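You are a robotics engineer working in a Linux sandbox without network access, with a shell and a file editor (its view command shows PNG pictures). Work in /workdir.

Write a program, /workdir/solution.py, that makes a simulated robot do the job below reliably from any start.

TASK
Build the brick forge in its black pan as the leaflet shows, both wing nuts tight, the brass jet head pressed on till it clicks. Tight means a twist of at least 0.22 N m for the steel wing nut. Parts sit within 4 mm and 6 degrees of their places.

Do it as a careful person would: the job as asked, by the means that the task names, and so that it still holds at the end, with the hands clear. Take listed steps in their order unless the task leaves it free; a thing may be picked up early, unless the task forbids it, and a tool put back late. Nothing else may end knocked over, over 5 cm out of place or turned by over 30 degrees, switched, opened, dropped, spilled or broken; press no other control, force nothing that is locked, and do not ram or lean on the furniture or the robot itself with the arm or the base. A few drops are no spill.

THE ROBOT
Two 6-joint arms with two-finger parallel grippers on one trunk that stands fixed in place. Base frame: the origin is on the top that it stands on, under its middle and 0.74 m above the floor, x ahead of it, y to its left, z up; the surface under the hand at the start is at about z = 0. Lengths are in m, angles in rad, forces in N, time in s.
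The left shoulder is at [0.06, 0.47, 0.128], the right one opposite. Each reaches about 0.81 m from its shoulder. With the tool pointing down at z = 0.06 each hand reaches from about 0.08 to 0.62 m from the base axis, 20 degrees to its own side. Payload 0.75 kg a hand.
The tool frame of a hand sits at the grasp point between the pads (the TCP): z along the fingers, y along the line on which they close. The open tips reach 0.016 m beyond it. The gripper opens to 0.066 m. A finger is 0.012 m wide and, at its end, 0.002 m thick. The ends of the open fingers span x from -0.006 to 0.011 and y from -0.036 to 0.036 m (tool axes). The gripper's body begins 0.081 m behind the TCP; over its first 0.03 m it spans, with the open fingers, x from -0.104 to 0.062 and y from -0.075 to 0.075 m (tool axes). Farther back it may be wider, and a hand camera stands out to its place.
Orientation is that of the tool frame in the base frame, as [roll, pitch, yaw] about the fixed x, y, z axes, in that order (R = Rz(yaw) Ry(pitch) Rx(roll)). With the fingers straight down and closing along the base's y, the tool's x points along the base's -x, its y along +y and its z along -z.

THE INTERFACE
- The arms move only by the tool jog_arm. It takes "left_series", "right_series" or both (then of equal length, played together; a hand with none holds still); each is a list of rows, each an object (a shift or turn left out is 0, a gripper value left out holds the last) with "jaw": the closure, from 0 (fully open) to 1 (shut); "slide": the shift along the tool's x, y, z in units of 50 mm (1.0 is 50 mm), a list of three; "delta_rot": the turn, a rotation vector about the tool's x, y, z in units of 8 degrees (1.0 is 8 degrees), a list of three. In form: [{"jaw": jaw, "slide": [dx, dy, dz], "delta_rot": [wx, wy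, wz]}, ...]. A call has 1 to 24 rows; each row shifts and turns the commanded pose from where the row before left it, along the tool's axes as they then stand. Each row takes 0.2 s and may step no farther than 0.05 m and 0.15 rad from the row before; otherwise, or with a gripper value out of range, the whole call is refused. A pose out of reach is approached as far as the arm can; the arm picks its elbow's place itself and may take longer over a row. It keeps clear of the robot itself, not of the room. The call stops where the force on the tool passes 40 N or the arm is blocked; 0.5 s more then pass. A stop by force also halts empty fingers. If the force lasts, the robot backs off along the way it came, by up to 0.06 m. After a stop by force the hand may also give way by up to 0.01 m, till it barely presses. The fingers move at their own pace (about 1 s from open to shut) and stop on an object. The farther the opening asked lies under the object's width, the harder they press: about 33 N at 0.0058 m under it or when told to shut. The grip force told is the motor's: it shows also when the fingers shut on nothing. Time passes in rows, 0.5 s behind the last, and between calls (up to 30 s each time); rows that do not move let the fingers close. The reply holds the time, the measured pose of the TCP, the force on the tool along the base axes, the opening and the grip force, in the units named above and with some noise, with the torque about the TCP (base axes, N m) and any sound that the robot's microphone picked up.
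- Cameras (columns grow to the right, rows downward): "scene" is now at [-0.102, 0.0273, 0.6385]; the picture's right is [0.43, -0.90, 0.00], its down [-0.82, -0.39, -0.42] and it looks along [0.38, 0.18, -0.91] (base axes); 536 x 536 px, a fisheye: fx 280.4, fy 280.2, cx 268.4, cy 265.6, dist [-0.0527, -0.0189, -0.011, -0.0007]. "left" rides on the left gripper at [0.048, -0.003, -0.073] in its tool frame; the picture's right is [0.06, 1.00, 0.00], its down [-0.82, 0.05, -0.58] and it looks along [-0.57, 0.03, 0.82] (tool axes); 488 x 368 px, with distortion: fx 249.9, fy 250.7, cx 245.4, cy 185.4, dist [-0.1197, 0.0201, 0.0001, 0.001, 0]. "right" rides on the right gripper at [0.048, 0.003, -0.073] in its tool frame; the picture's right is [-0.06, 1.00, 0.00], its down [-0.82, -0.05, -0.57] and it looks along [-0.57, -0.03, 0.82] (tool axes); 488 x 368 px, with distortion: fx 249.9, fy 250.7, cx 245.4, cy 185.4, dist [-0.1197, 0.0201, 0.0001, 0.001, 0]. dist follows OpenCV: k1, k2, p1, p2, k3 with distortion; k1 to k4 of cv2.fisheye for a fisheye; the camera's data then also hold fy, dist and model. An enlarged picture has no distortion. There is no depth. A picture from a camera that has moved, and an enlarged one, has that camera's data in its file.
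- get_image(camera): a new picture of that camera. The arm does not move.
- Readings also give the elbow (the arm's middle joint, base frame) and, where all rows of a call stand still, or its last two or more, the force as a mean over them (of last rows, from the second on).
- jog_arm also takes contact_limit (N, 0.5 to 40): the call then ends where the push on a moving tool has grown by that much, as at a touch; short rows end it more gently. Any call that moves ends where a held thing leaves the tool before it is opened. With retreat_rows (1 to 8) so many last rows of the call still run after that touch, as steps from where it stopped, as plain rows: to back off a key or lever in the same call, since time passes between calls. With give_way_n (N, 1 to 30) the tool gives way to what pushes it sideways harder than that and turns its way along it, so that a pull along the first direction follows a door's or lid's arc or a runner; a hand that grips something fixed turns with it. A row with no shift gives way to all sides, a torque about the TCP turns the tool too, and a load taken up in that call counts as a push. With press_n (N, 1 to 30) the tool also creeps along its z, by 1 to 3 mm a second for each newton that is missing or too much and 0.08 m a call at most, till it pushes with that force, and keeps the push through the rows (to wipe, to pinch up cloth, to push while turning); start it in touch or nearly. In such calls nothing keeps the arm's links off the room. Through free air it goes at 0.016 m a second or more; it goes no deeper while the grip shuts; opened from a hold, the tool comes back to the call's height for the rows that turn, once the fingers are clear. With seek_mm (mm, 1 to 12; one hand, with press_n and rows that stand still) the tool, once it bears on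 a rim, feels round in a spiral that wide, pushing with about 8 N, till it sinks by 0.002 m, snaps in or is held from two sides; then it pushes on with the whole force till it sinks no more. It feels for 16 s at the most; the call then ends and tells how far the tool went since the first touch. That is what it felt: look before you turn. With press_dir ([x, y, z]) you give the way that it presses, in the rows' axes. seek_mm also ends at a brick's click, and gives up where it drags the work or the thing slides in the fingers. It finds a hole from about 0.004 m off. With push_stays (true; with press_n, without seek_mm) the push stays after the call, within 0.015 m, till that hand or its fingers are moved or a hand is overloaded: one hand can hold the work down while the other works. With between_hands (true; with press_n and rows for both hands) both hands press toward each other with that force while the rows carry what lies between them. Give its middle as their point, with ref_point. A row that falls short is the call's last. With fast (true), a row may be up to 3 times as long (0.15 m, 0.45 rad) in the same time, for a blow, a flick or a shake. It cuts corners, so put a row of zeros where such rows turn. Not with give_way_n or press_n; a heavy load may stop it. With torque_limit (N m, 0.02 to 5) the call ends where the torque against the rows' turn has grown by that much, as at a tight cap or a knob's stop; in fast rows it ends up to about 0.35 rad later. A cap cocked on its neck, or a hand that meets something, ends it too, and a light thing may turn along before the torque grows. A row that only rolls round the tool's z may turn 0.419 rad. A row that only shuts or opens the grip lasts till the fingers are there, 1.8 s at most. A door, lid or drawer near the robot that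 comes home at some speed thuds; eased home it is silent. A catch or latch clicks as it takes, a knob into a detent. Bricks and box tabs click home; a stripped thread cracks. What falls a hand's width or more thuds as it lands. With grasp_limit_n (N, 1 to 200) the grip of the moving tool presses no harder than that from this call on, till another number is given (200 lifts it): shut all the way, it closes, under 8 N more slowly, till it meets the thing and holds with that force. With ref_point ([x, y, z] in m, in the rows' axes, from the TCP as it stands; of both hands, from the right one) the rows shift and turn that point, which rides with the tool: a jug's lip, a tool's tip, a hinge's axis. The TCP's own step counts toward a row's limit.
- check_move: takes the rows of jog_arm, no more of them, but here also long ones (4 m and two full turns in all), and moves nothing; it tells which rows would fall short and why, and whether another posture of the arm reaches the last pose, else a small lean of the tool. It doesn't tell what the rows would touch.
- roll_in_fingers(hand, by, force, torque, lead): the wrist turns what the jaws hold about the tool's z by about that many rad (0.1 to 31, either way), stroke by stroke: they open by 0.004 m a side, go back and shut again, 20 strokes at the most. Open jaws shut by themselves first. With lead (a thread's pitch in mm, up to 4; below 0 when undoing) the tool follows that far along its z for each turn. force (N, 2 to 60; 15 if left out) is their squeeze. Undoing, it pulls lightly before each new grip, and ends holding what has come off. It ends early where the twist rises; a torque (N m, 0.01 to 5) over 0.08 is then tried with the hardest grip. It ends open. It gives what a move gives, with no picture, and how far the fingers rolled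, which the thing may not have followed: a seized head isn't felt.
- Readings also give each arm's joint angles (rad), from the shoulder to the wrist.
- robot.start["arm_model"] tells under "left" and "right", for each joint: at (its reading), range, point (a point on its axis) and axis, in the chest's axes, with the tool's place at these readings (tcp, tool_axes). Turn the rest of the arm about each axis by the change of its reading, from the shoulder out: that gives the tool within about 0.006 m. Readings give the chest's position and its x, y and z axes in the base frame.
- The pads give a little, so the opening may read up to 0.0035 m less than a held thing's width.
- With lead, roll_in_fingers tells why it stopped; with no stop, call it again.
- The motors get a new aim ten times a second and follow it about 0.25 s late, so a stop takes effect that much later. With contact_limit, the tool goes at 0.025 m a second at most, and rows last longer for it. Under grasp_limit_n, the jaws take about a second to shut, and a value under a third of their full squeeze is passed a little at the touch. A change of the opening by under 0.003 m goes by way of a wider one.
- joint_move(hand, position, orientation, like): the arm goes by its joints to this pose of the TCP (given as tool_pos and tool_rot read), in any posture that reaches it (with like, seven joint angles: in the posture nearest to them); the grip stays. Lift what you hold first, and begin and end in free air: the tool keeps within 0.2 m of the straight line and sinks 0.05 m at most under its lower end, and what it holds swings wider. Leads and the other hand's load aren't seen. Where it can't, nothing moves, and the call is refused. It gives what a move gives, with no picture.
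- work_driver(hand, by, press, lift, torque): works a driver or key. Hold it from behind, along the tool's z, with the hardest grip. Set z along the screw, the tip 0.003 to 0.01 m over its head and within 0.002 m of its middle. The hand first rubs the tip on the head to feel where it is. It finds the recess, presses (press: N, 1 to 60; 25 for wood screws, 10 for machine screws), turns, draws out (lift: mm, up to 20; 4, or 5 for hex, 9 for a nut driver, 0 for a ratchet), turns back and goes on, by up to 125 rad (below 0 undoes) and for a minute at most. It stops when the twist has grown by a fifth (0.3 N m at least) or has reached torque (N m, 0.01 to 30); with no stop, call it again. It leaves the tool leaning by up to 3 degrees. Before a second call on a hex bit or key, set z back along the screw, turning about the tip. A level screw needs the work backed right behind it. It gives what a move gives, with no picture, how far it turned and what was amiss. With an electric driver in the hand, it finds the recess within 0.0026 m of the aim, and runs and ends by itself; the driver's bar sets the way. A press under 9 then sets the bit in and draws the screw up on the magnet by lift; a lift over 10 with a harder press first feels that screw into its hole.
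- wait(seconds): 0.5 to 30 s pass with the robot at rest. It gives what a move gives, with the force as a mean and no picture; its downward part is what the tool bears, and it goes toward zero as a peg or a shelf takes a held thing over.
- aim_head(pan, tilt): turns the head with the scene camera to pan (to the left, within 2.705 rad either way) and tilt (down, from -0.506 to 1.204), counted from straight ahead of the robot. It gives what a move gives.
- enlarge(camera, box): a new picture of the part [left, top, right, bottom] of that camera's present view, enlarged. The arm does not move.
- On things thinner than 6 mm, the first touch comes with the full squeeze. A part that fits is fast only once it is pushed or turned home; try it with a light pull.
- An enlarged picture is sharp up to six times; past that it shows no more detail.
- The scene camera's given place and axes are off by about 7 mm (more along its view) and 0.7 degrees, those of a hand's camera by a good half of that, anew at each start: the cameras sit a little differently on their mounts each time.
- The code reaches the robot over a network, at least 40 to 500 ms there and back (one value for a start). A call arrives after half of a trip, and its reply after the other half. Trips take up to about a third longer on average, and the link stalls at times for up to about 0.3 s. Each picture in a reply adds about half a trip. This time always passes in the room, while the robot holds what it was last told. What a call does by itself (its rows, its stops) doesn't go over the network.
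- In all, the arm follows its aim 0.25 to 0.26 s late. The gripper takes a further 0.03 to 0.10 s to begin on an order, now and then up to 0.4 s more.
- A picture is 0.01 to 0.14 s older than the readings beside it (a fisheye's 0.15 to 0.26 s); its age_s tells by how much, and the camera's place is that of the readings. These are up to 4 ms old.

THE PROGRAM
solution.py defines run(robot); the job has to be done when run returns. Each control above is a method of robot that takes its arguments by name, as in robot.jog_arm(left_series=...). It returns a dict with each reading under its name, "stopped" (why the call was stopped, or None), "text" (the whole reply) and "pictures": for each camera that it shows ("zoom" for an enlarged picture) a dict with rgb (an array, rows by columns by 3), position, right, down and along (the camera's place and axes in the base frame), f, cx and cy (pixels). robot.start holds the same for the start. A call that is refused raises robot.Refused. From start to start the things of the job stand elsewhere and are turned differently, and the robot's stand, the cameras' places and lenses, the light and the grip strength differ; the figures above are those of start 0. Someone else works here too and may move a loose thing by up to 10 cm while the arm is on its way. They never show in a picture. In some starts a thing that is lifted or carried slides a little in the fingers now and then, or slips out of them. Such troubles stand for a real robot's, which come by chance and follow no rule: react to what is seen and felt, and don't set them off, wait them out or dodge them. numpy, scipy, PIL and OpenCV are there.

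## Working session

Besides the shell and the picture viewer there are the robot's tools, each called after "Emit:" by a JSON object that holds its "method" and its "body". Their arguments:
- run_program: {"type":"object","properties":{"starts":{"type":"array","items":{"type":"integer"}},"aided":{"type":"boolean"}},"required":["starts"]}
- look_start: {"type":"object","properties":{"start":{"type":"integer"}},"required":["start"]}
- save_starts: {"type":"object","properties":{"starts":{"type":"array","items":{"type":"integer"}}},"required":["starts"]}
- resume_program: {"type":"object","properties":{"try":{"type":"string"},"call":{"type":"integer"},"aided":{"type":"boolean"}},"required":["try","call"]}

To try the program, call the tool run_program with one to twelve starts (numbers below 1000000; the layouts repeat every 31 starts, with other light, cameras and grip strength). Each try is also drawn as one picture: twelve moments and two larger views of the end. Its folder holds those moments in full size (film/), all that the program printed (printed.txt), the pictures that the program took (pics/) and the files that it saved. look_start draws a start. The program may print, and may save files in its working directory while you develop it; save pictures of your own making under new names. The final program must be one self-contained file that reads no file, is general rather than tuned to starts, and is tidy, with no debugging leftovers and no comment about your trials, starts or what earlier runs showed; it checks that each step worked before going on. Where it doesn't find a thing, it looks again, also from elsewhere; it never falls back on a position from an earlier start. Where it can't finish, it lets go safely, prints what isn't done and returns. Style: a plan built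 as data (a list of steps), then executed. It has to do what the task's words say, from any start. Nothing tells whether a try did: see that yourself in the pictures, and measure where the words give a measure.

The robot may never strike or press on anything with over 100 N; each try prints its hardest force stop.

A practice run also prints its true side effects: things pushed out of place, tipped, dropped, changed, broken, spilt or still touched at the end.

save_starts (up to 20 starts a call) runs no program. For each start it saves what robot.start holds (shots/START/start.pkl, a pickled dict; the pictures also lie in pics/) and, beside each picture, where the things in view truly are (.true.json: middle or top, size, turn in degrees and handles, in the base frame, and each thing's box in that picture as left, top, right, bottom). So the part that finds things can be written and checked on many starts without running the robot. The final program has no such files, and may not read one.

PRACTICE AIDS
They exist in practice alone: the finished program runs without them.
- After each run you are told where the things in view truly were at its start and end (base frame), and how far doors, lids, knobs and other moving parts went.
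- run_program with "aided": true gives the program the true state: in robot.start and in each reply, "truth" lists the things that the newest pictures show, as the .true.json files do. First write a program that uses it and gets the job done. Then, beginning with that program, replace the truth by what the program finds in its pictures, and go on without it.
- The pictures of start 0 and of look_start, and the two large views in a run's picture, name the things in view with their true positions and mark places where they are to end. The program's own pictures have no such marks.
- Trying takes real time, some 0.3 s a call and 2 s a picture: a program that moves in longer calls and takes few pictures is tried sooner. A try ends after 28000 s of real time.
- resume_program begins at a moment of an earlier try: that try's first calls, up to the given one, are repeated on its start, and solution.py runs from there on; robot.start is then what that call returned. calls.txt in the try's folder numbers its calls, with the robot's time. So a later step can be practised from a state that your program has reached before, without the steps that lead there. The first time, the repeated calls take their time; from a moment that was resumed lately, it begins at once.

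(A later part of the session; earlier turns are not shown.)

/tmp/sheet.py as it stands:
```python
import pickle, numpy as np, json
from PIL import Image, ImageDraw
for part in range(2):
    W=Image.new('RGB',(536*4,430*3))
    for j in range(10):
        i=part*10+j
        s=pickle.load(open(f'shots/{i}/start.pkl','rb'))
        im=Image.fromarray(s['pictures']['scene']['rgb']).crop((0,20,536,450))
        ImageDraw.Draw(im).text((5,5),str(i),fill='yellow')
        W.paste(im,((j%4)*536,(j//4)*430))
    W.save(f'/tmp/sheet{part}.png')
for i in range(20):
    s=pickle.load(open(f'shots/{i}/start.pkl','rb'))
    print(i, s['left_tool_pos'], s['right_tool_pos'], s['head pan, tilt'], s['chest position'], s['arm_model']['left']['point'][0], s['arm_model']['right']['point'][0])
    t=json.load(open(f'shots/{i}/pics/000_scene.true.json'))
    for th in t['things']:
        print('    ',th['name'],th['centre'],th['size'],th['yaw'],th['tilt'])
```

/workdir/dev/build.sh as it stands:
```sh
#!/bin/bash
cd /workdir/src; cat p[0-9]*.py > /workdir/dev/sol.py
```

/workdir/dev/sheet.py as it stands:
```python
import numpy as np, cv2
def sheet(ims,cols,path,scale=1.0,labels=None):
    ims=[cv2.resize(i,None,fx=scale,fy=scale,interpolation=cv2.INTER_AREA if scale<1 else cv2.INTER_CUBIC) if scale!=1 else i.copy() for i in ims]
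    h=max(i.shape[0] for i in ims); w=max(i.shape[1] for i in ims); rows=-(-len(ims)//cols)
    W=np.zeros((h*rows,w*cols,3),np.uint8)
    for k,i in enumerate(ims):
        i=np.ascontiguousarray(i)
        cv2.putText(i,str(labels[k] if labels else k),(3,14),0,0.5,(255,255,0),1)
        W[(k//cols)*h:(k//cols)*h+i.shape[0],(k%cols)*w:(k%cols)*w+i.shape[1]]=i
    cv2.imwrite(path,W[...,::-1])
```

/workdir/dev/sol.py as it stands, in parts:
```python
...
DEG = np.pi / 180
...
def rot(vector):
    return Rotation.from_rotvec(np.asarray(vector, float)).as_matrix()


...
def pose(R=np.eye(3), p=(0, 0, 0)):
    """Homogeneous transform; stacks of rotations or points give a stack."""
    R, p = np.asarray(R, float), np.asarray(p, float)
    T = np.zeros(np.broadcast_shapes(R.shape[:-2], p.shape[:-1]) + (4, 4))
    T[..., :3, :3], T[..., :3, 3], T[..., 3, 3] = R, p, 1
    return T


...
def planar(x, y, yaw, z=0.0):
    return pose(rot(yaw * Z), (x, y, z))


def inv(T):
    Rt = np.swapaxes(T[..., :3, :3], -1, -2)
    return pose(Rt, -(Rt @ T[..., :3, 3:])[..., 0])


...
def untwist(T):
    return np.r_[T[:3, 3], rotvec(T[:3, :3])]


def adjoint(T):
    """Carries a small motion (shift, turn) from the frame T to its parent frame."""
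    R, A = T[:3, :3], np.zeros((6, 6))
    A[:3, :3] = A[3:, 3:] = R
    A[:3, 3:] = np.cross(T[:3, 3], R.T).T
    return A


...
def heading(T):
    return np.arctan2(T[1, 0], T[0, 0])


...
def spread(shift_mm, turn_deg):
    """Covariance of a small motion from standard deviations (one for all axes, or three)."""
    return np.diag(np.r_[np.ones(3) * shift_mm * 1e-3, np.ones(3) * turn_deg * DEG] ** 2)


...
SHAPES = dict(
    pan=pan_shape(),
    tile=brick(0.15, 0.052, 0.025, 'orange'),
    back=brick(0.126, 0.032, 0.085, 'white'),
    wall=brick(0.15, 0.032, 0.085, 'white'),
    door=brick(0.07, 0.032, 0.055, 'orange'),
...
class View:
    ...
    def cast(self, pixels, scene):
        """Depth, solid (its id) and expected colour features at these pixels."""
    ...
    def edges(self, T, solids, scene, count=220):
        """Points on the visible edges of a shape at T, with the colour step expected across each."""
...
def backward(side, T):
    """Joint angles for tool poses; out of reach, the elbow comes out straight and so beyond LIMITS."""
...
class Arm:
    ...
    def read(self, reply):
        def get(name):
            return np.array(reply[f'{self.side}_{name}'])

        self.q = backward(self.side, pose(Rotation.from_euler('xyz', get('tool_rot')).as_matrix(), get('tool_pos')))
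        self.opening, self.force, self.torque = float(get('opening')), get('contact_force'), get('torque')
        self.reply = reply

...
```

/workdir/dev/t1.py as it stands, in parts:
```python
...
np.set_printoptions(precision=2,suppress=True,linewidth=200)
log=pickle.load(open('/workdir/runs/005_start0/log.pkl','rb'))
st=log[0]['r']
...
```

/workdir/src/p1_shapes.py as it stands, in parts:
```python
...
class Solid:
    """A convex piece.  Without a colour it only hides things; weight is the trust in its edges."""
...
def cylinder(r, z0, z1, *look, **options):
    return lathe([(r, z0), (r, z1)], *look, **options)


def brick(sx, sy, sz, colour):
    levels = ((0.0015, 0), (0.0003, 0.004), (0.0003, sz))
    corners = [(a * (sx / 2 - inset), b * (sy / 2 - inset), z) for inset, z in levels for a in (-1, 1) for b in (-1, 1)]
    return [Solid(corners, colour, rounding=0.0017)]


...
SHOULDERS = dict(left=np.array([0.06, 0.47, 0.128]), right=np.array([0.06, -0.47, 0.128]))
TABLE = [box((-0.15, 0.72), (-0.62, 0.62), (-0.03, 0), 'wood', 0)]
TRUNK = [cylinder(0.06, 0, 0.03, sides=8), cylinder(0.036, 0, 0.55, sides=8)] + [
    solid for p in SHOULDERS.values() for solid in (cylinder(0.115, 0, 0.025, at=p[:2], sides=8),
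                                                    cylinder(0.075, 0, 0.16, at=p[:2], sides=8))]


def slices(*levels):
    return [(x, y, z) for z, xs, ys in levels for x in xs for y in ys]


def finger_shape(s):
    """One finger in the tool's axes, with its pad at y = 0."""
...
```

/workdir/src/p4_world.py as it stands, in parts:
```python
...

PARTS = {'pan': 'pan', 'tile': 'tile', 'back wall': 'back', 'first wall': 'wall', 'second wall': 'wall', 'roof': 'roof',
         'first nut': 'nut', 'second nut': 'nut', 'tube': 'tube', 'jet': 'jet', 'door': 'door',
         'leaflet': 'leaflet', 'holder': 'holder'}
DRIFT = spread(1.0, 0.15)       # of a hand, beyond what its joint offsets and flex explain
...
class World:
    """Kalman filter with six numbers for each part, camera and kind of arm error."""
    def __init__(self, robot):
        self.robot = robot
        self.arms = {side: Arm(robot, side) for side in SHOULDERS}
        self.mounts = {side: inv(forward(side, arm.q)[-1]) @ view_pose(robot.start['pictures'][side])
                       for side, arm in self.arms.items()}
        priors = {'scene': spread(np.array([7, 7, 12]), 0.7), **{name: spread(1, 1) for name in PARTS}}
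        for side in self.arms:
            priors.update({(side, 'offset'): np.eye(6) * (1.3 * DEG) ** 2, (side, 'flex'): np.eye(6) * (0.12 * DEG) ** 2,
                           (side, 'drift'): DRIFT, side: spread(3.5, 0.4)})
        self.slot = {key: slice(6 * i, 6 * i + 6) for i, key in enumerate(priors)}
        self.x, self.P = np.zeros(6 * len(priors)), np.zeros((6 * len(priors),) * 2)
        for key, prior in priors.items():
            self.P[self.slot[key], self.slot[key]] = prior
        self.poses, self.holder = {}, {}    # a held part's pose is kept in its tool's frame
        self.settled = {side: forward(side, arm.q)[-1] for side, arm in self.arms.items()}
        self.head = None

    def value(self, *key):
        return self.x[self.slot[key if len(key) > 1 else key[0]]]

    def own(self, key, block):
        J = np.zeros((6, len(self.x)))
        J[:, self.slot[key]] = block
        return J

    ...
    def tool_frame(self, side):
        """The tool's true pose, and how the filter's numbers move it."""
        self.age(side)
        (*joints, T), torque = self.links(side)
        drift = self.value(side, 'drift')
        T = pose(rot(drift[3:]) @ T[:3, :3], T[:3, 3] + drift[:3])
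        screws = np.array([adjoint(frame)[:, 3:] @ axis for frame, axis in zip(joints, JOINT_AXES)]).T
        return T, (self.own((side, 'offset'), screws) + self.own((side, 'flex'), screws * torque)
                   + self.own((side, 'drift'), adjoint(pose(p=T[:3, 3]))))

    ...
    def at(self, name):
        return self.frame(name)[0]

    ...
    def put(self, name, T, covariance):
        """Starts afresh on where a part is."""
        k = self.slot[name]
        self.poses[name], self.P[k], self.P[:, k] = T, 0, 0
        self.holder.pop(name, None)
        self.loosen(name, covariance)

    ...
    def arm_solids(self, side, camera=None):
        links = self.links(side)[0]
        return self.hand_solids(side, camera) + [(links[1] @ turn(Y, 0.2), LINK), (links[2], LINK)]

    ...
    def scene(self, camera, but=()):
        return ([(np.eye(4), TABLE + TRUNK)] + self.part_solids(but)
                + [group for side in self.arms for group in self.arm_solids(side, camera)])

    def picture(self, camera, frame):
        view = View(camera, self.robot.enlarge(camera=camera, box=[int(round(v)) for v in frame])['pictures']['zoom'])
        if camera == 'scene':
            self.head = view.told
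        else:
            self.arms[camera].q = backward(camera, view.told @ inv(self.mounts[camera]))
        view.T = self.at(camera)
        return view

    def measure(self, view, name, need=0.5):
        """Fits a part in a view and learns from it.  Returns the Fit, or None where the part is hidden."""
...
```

```bash
cd /workdir/src; python3 - <<'E'
s=open('p4_world.py').read()
s=s.replace("""        else:
            self.arms[camera].q = backward(camera, view.told @ inv(self.mounts[camera]))
""","")
s=s.replace("(side, 'drift'): DRIFT, side: spread(3.5, 0.4)})","(side, 'base'): spread(0.6, 0.01), (side, 'drift'): DRIFT, side: spread(3.5, 0.4)})")
s=s.replace("""        drift = self.value(side, 'drift')
        T = pose(rot(drift[3:])""","""        drift = self.value(side, 'drift') + self.value(side, 'base')
        T = pose(rot(drift[3:])""")
s=s.replace("""        drift = self.value(side, 'drift')
        q = backward""","""        drift = self.value(side, 'drift') + self.value(side, 'base')
        q = backward""")
s=s.replace("""                   + self.own((side, 'drift'), adjoint(pose(p=T[:3, 3]))))""","""                   + sum(self.own((side, kind), adjoint(pose(p=T[:3, 3]))) for kind in ('drift', 'base')))""")
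open('p4_world.py','w').write(s)
E
../dev/build.sh; cd ../dev; cat > dv.py <<'E'
"""development helpers"""
import pickle,time,json,glob,os
import numpy as np, cv2
from sheet import sheet
import sol
from sol import *
np.set_printoptions(precision=2,suppress=True,linewidth=200)
KIND={'orange hearth tile':('tile',90),'back wall brick':('back',0),'long wall brick':('wall',90),'orange door brick':('door',0),'forge roof':('roof',90),'burner tube':('tube',0),'steel wing nut':('nut',0),'brass jet head':('jet',0),'leaflet':('leaflet',90)}
def truth_poses(truth):
    out=[]
    for t in truth:
        k,a=KIND[t['name']]; out.append((k,planar(*t['centre'][:2],(t['yaw']+a)*DEG,t['foot_top_z'][0]),t))
    return out
def put_truth(w,truth,cov=None):
    for k,T,t in truth_poses(truth):
        n=next(n for n in PARTS if PARTS[n]==k and n not in w.poses); w.put(n,T,spread(np.array([3,3,.2]),np.array([.1,.1,2])) if cov is None else cov)
def overlay(w,v,names=None,sc=2,hands=True,gamma=.75):
    im=cv2.resize((255*(v.rgb/255.)**gamma).astype(np.uint8),None,fx=sc,fy=sc,interpolation=cv2.INTER_CUBIC)
    def dots(px,c):
        for u in px:
            x,y=np.round((u+.5)*sc-.5).astype(int); im[y:y+1+(sc>1),x:x+1+(sc>1)]=c
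    for n in names or w.poses:
        dots(v.edges(w.at(n),SHAPES[PARTS[n]],w.scene(v.camera,[n]),400).pixels,(0,255,255))
    if hands:
        g=np.mgrid[0:v.size[1]:2,0:v.size[0]:2][::-1].reshape(2,-1).T
        d,o,c=v.cast(g.astype(float),[x for s in w.arms for x in w.arm_solids(s,v.camera)])
        o=o.reshape(len(range(0,v.size[1],2)),-1); e=np.zeros(o.shape,bool); e[1:]|=o[1:]!=o[:-1]; e[:,1:]|=o[:,1:]!=o[:,:-1]
        dots(np.maximum(g[e.ravel()]-.5,0),(255,0,255))
    return im
class Replay:
    def __init__(s,start): s.start=start
    def enlarge(s,**k): return s.next
E
cat > t2.py <<'E'
from dv import *
log=pickle.load(open('/workdir/runs/005_start0/log.pkl','rb')); R=Replay(log[0]['r']); w=World(R)
put_truth(w,[t for t in R.start['truth'] if t['name']!='leaflet']); w.put('pan',planar(.39,.004,.02),spread(np.array([8,8,.1]),np.array([.05,.05,2])))
t0=time.time()
for i,l in enumerate(log):
    r=l['r']
    if 'left_tool_pos' in r:
        for a in w.arms.values(): a.read(r)
    if l['tag']=='pic' and 'zoom' in r['pictures']:
        p=r['pictures']['zoom']; cam='scene' if p['rgb'].shape[0]==536 else [s for s in w.arms if s in log[i-1]['r']['pictures']][0]
        R.next=r; v=w.picture(cam,[0]*4); T0=v.T.copy(); o=[]
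        for n in ['pan','tile','back wall','first wall','second wall','door','roof','tube','jet']:
            f=w.measure(v,n)
            if f: o.append('%s %.2f/%d'%(n[:4],f.share,f.count))
        print(i,cam,untwist(inv(T0)@w.at(cam))*np.r_[[1e3]*3,[1/DEG]*3],*o)
print(time.time()-t0)
for k in w.slot:
    if k not in PARTS: s=np.r_[[1e3]*3,[1/DEG]*3] if k in('scene','left','right') or k[1] in('drift','base') else 1/DEG; print(k,w.x[w.slot[k]]*s,np.sqrt(np.diag(w.P)[w.slot[k]])*s)
for n in w.poses: T=w.at(n); print(n,T[:3,3]*1e3,heading(T)/DEG)
del w.robot
for a in w.arms.values(): del a.robot
pickle.dump(w,open('w0.pkl','wb'))
E
OMP_NUM_THREADS=1 python3 t2.py
```

```text
3 scene [ 0.43 11.25  9.59  0.18 -0.24  0.04] door 0.70/88
4 scene [0. 0. 0. 0. 0. 0.]
5 scene [0. 0. 0. 0. 0. 0.]
6 scene [  2.57   2.54 -11.23   0.36  -0.06   0.06] door 0.71/32
7 scene [0. 0. 0. 0. 0. 0.]
8 scene [-0.55  0.38 -3.51 -0.28  0.25  0.29] tile 0.59/68 back 0.78/141 firs 0.86/137 seco 0.82/137 door 0.66/65
9 scene [ 0.23 -4.16 -2.11 -0.3   0.06 -0.1 ] roof 0.91/139 tube 0.69/108
10 scene [ 0.07 -0.13 -0.07 -0.01 -0.    0.  ] door 0.77/73
13 left [-4.4  -3.4   3.05 -2.32 -0.9   1.43] pan 0.74/149 tile 0.86/31
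16 left [ 1.89  0.63  0.3  -0.24 -0.09 -0.01] pan 0.58/81
19 left [-0.46 -0.46 -0.47  0.17 -0.58 -0.05] pan 0.69/198
22 left [-0.49 -1.4  -0.13 -0.2   0.04  0.03] pan 0.71/224
25 left [-0.09  0.26 -0.24 -0.12 -0.14  0.09] pan 0.73/152 tile 0.76/9
28 left [ 0.96 -0.24  0.35  0.11  0.22 -0.09] pan 0.76/143 roof 0.63/31
31 left [ 0.18 -1.25  0.14  0.09 -0.24  0.06] pan 0.82/167 tile 0.56/6
34 left [ 1.53 -2.43 -1.98 -0.01 -0.13  0.15] pan 0.87/127 door 0.79/176 jet 0.58/93
37 left [-0.09 -0.42  0.72  0.03 -0.    0.02] pan 0.80/156 jet 0.70/95
40 left [-0.75  0.1  -0.38  0.03  0.1   0.04] pan 0.86/146 tile 0.91/70 firs 0.83/8
43 left [-0.74  0.35 -2.26  0.05 -0.08  0.1 ] pan 0.57/83 tile 0.77/165
46 left [ 1.04  0.42 -0.92 -0.01 -0.1   0.06] tile 0.66/152 firs 0.57/42
49 left [ 0.31 -0.42 -0.19 -0.19 -0.18 -0.03] tile 0.92/49 firs 0.59/124 seco 0.69/81
52 left [ 1.75 -0.31 -2.91 -0.4  -0.31 -0.21] tile 0.46/19 firs 0.93/164 seco 0.88/181
55 left [-0.06  0.7  -0.65  0.19 -0.    0.01] firs 0.86/162 seco 0.97/130
58 left [ 0.51  1.53 -1.08 -0.08 -0.1   0.14] tile 0.89/41 back 0.79/136
61 left [-0.14  0.29 -0.16  0.14 -0.06  0.01] tile 0.87/52 back 0.81/66 firs 0.54/31 seco 0.20/11
64 left [ 0.87 -0.67 -1.09  0.2  -0.26  0.15] pan 0.68/28 firs 0.97/11 door 0.82/150
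67 left [-0.73 -0.38 -1.07  0.06 -0.01 -0.03] pan 0.60/15 door 0.88/162
70 left [ 0.06 -0.23 -0.83  0.02 -0.   -0.  ] pan 0.52/59 door 0.87/161
73 left [-0.48 -0.18  1.56 -0.15  0.05 -0.02] pan 0.78/151 tile 0.85/30
76 right [-0.15  1.03  8.78  0.27 -0.34 -1.69] pan 0.77/120 roof 0.71/19
79 right [ 0.52 -0.98 -0.66 -0.07  0.27 -0.04] pan 0.56/83
82 right [ 0.97  0.98 -0.45  0.35 -0.    0.11] pan 0.76/234 jet 0.77/35
85 right [ 0.18  0.05  0.96  0.04 -0.15 -0.03] pan 0.73/135
88 right [ 1.17 -0.43 -1.05  0.11 -0.04  0.24] roof 0.89/171
91 right [ 0.21  0.56  0.84  0.12 -0.    0.02] roof 0.84/181
94 right [-0.79 -1.03 -0.27 -0.06  0.12  0.1 ] roof 0.86/203
97 right [-1.52 -0.89 -1.05  0.04 -0.15  0.03] pan 0.79/47 jet 0.65/112
100 right [ 0.68 -2.26  1.86 -0.1  -0.15 -0.26] roof 0.75/30 tube 0.61/155
103 right [ 0.76  0.71  1.15  0.09 -0.06  0.08] pan 0.75/179 roof 0.98/69 jet 0.73/94
26.350401401519775
scene [  1.46   4.86 -10.81  -0.49   0.16   0.58] [1.31 1.21 0.64 0.09 0.09 0.09]
('left', 'offset') [-0.97  0.09 -0.56  1.83 -0.59  1.86] [0.11 0.26 0.42 0.07 0.15 0.39]
('left', 'flex') [ 0.    0.06 -0.   -0.05 -0.01  0.  ] [0.12 0.03 0.11 0.11 0.12 0.12]
('left', 'base') [-0.39 -0.19  0.29  0.    0.    0.  ] [0.57 0.54 0.57 0.01 0.01 0.01]
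('left', 'drift') [ 0.01 -0.12 -0.07 -0.   -0.01 -0.  ] [0.99 0.98 0.98 0.15 0.15 0.15]
left [ 1.12 -2.1   0.03 -0.41 -0.31 -0.  ] [0.46 0.55 0.59 0.06 0.23 0.31]
('right', 'offset') [-0.39  0.26  0.09 -0.3   1.01 -1.23] [0.12 0.31 0.45 0.1  0.22 0.41]
('right', 'flex') [ 0.   -0.01  0.03  0.01 -0.01  0.  ] [0.12 0.03 0.11 0.12 0.12 0.12]
('right', 'base') [ 0.23  0.45  0.03 -0.   -0.   -0.  ] [0.58 0.55 0.58 0.01 0.01 0.01]
('right', 'drift') [ 0.29  0.78 -0.83 -0.06 -0.01  0.01] [0.62 0.66 0.68 0.12 0.12 0.11]
right [ 2.9   0.33  3.81 -0.05  0.23 -0.01] [0.54 0.8  0.93 0.09 0.23 0.32]
tile [444.28 176.91  -0.32] 160.74234443028266
back wall [582.2  313.66   0.03] -83.14915156488561
first wall [309.67 298.78  -0.05] -10.77718448203386
second wall [293.59 393.18   0.02] -3.7170704886127566
door [165.1  108.18  -0.25] 102.80854874361005
roof [ 352.83 -261.36   -0.08] -97.61401540790537
tube [ 166.59 -312.7     0.07] -127.0995455207663
first nut [117.   5.   0.] 21.0
second nut [ 27. 262.   0.] -72.0
jet [232.79 -58.76  -0.02] -38.577723324845365
pan [386.98  -1.43   0.14] -0.23522857350037596
```

```bash
cd /workdir/src; python3 - <<'E'
s=open('p1_shapes.py').read()
s=s.replace("""TRUNK = [cylinder(0.06, 0, 0.03, sides=8), cylinder(0.036, 0, 0.55, sides=8)] + [
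    solid for p in SHOULDERS.values() for solid in (cylinder(0.115, 0, 0.025, at=p[:2], sides=8),
                                                    cylinder(0.075, 0, 0.16, at=p[:2], sides=8))]


def slices(*levels):
    return [(x, y, z) for z, xs, ys in levels for x in xs for y in ys]
""","""TRUNK = [cylinder(0.06, 0, 0.03, sides=8), Solid(slices((0, (-0.03, 0.035), (-0.03, 0.03)), (0.4, (-0.14, -0.08), (-0.03, 0.03))))]
TRUNK += [cylinder(r, 0, top, at=p[:2], sides=8) for p in SHOULDERS.values() for r, top in ((0.115, 0.025), (0.075, 0.16))]
""")
s=s.replace("""def brick(""","""def slices(*levels):
    return [(x, y, z) for z, xs, ys in levels for x in xs for y in ys]


def brick(""")
open('p1_shapes.py','w').write(s)
E
../dev/build.sh; cd ../dev; OMP_NUM_THREADS=1 python3 t2.py | awk 'NR<9||NR>39'; cat > t3.py <<'E'
from dv import *
log=pickle.load(open('/workdir/runs/006_start0/log.pkl','rb')); w=pickle.load(open('w0.pkl','rb')); R=w.robot=Replay(log[0]['r']); ims=[]
for i,l in enumerate(log):
    r=l['r']
    if 'left_tool_pos' in r:
        for a in w.arms.values(): a.read(r)
    if l['tag']=='pic' and 'zoom' in r['pictures'] and i in (6,9,19,23,27,15):
        R.next=r; v=w.picture(l['side'],[0]*4); ims.append(overlay(w,v,sc=1 if 0 else 2,gamma=.55))
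sheet(ims,3,'/tmp/a.png',.65)
E
python3 t3.py
```

```text
3 scene [ 2.52  2.03 -9.23 -0.63  0.04  0.21] pan 0.76/298 tile 0.88/70 door 0.69/154 roof 0.82/23 jet 0.45/88
4 scene [-0.02  0.21  0.02  0.02 -0.   -0.01] pan 0.82/219 tile 0.85/33
5 scene [-0.03  0.14 -0.07  0.01 -0.    0.01] pan 0.79/210 roof 0.56/9
6 scene [ 0.2  -0.92 -0.26 -0.06  0.   -0.02] pan 0.78/170 door 0.70/124 jet 0.74/32
7 scene [ 0.   -0.02 -0.15 -0.02 -0.    0.02] pan 0.64/154 jet 0.63/116
8 scene [ 0.68  0.16 -0.49 -0.01 -0.03 -0.02] pan 0.82/81 tile 0.75/140 back 0.81/149 firs 0.88/152 seco 0.85/154 door 0.74/127
9 scene [-0.89  0.22 -0.29 -0.02  0.05  0.09] pan 0.74/63 roof 0.90/149 tube 0.71/113 jet 0.76/20
10 scene [ 0.   -0.2  -0.13 -0.02  0.    0.  ] pan 0.71/79 door 0.78/144 jet 0.60/57
27.38864040374756
scene [  2.28   1.56 -11.32  -0.75   0.11   0.58] [1.01 0.9  0.46 0.05 0.06 0.09]
('left', 'offset') [-1.    0.12 -0.42  1.83 -0.61  1.93] [0.11 0.26 0.42 0.07 0.15 0.39]
('left', 'flex') [ 0.    0.05 -0.02 -0.05 -0.02  0.  ] [0.12 0.02 0.11 0.11 0.12 0.12]
('left', 'base') [-0.36  0.    0.18  0.    0.   -0.  ] [0.57 0.54 0.57 0.01 0.01 0.01]
('left', 'drift') [ 0.01 -0.1  -0.1  -0.   -0.01  0.  ] [0.99 0.98 0.98 0.15 0.15 0.15]
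left [ 1.28 -1.93 -0.09 -0.4  -0.33 -0.04] [0.46 0.55 0.59 0.06 0.23 0.31]
('right', 'offset') [-0.29  0.31 -0.02 -0.32  1.11 -1.17] [0.12 0.31 0.45 0.1  0.22 0.41]
('right', 'flex') [ 0.   -0.01  0.03  0.02 -0.01  0.  ] [0.12 0.03 0.11 0.12 0.12 0.12]
('right', 'base') [ 0.26  0.24 -0.02 -0.   -0.   -0.  ] [0.58 0.55 0.58 0.01 0.01 0.01]
('right', 'drift') [ 0.16  0.52 -0.55 -0.08  0.05  0.06] [0.62 0.65 0.67 0.12 0.12 0.1 ]
right [ 2.98  0.33  3.98 -0.04  0.23 -0.01] [0.54 0.8  0.93 0.09 0.23 0.32]
tile [444.06 177.1   -0.35] 160.68613628587963
back wall [581.59 313.45  -0.12] -83.19275849088642
first wall [309.6  299.08  -0.04] -10.855374697918483
second wall [293.5  393.47  -0.01] -3.828196642729195
door [165.5  108.78  -0.28] 102.87391044962324
roof [ 352.86 -261.3    -0.14] -97.49655494528335
tube [ 166.82 -313.11    0.1 ] -127.0932142384677
first nut [117.   5.   0.] 21.0
second nut [ 27. 262.   0.] -72.0
jet [231.91 -58.37  -0.15] -38.212826601942474
pan [386.39  -1.08   0.24] -0.350920659439247
```

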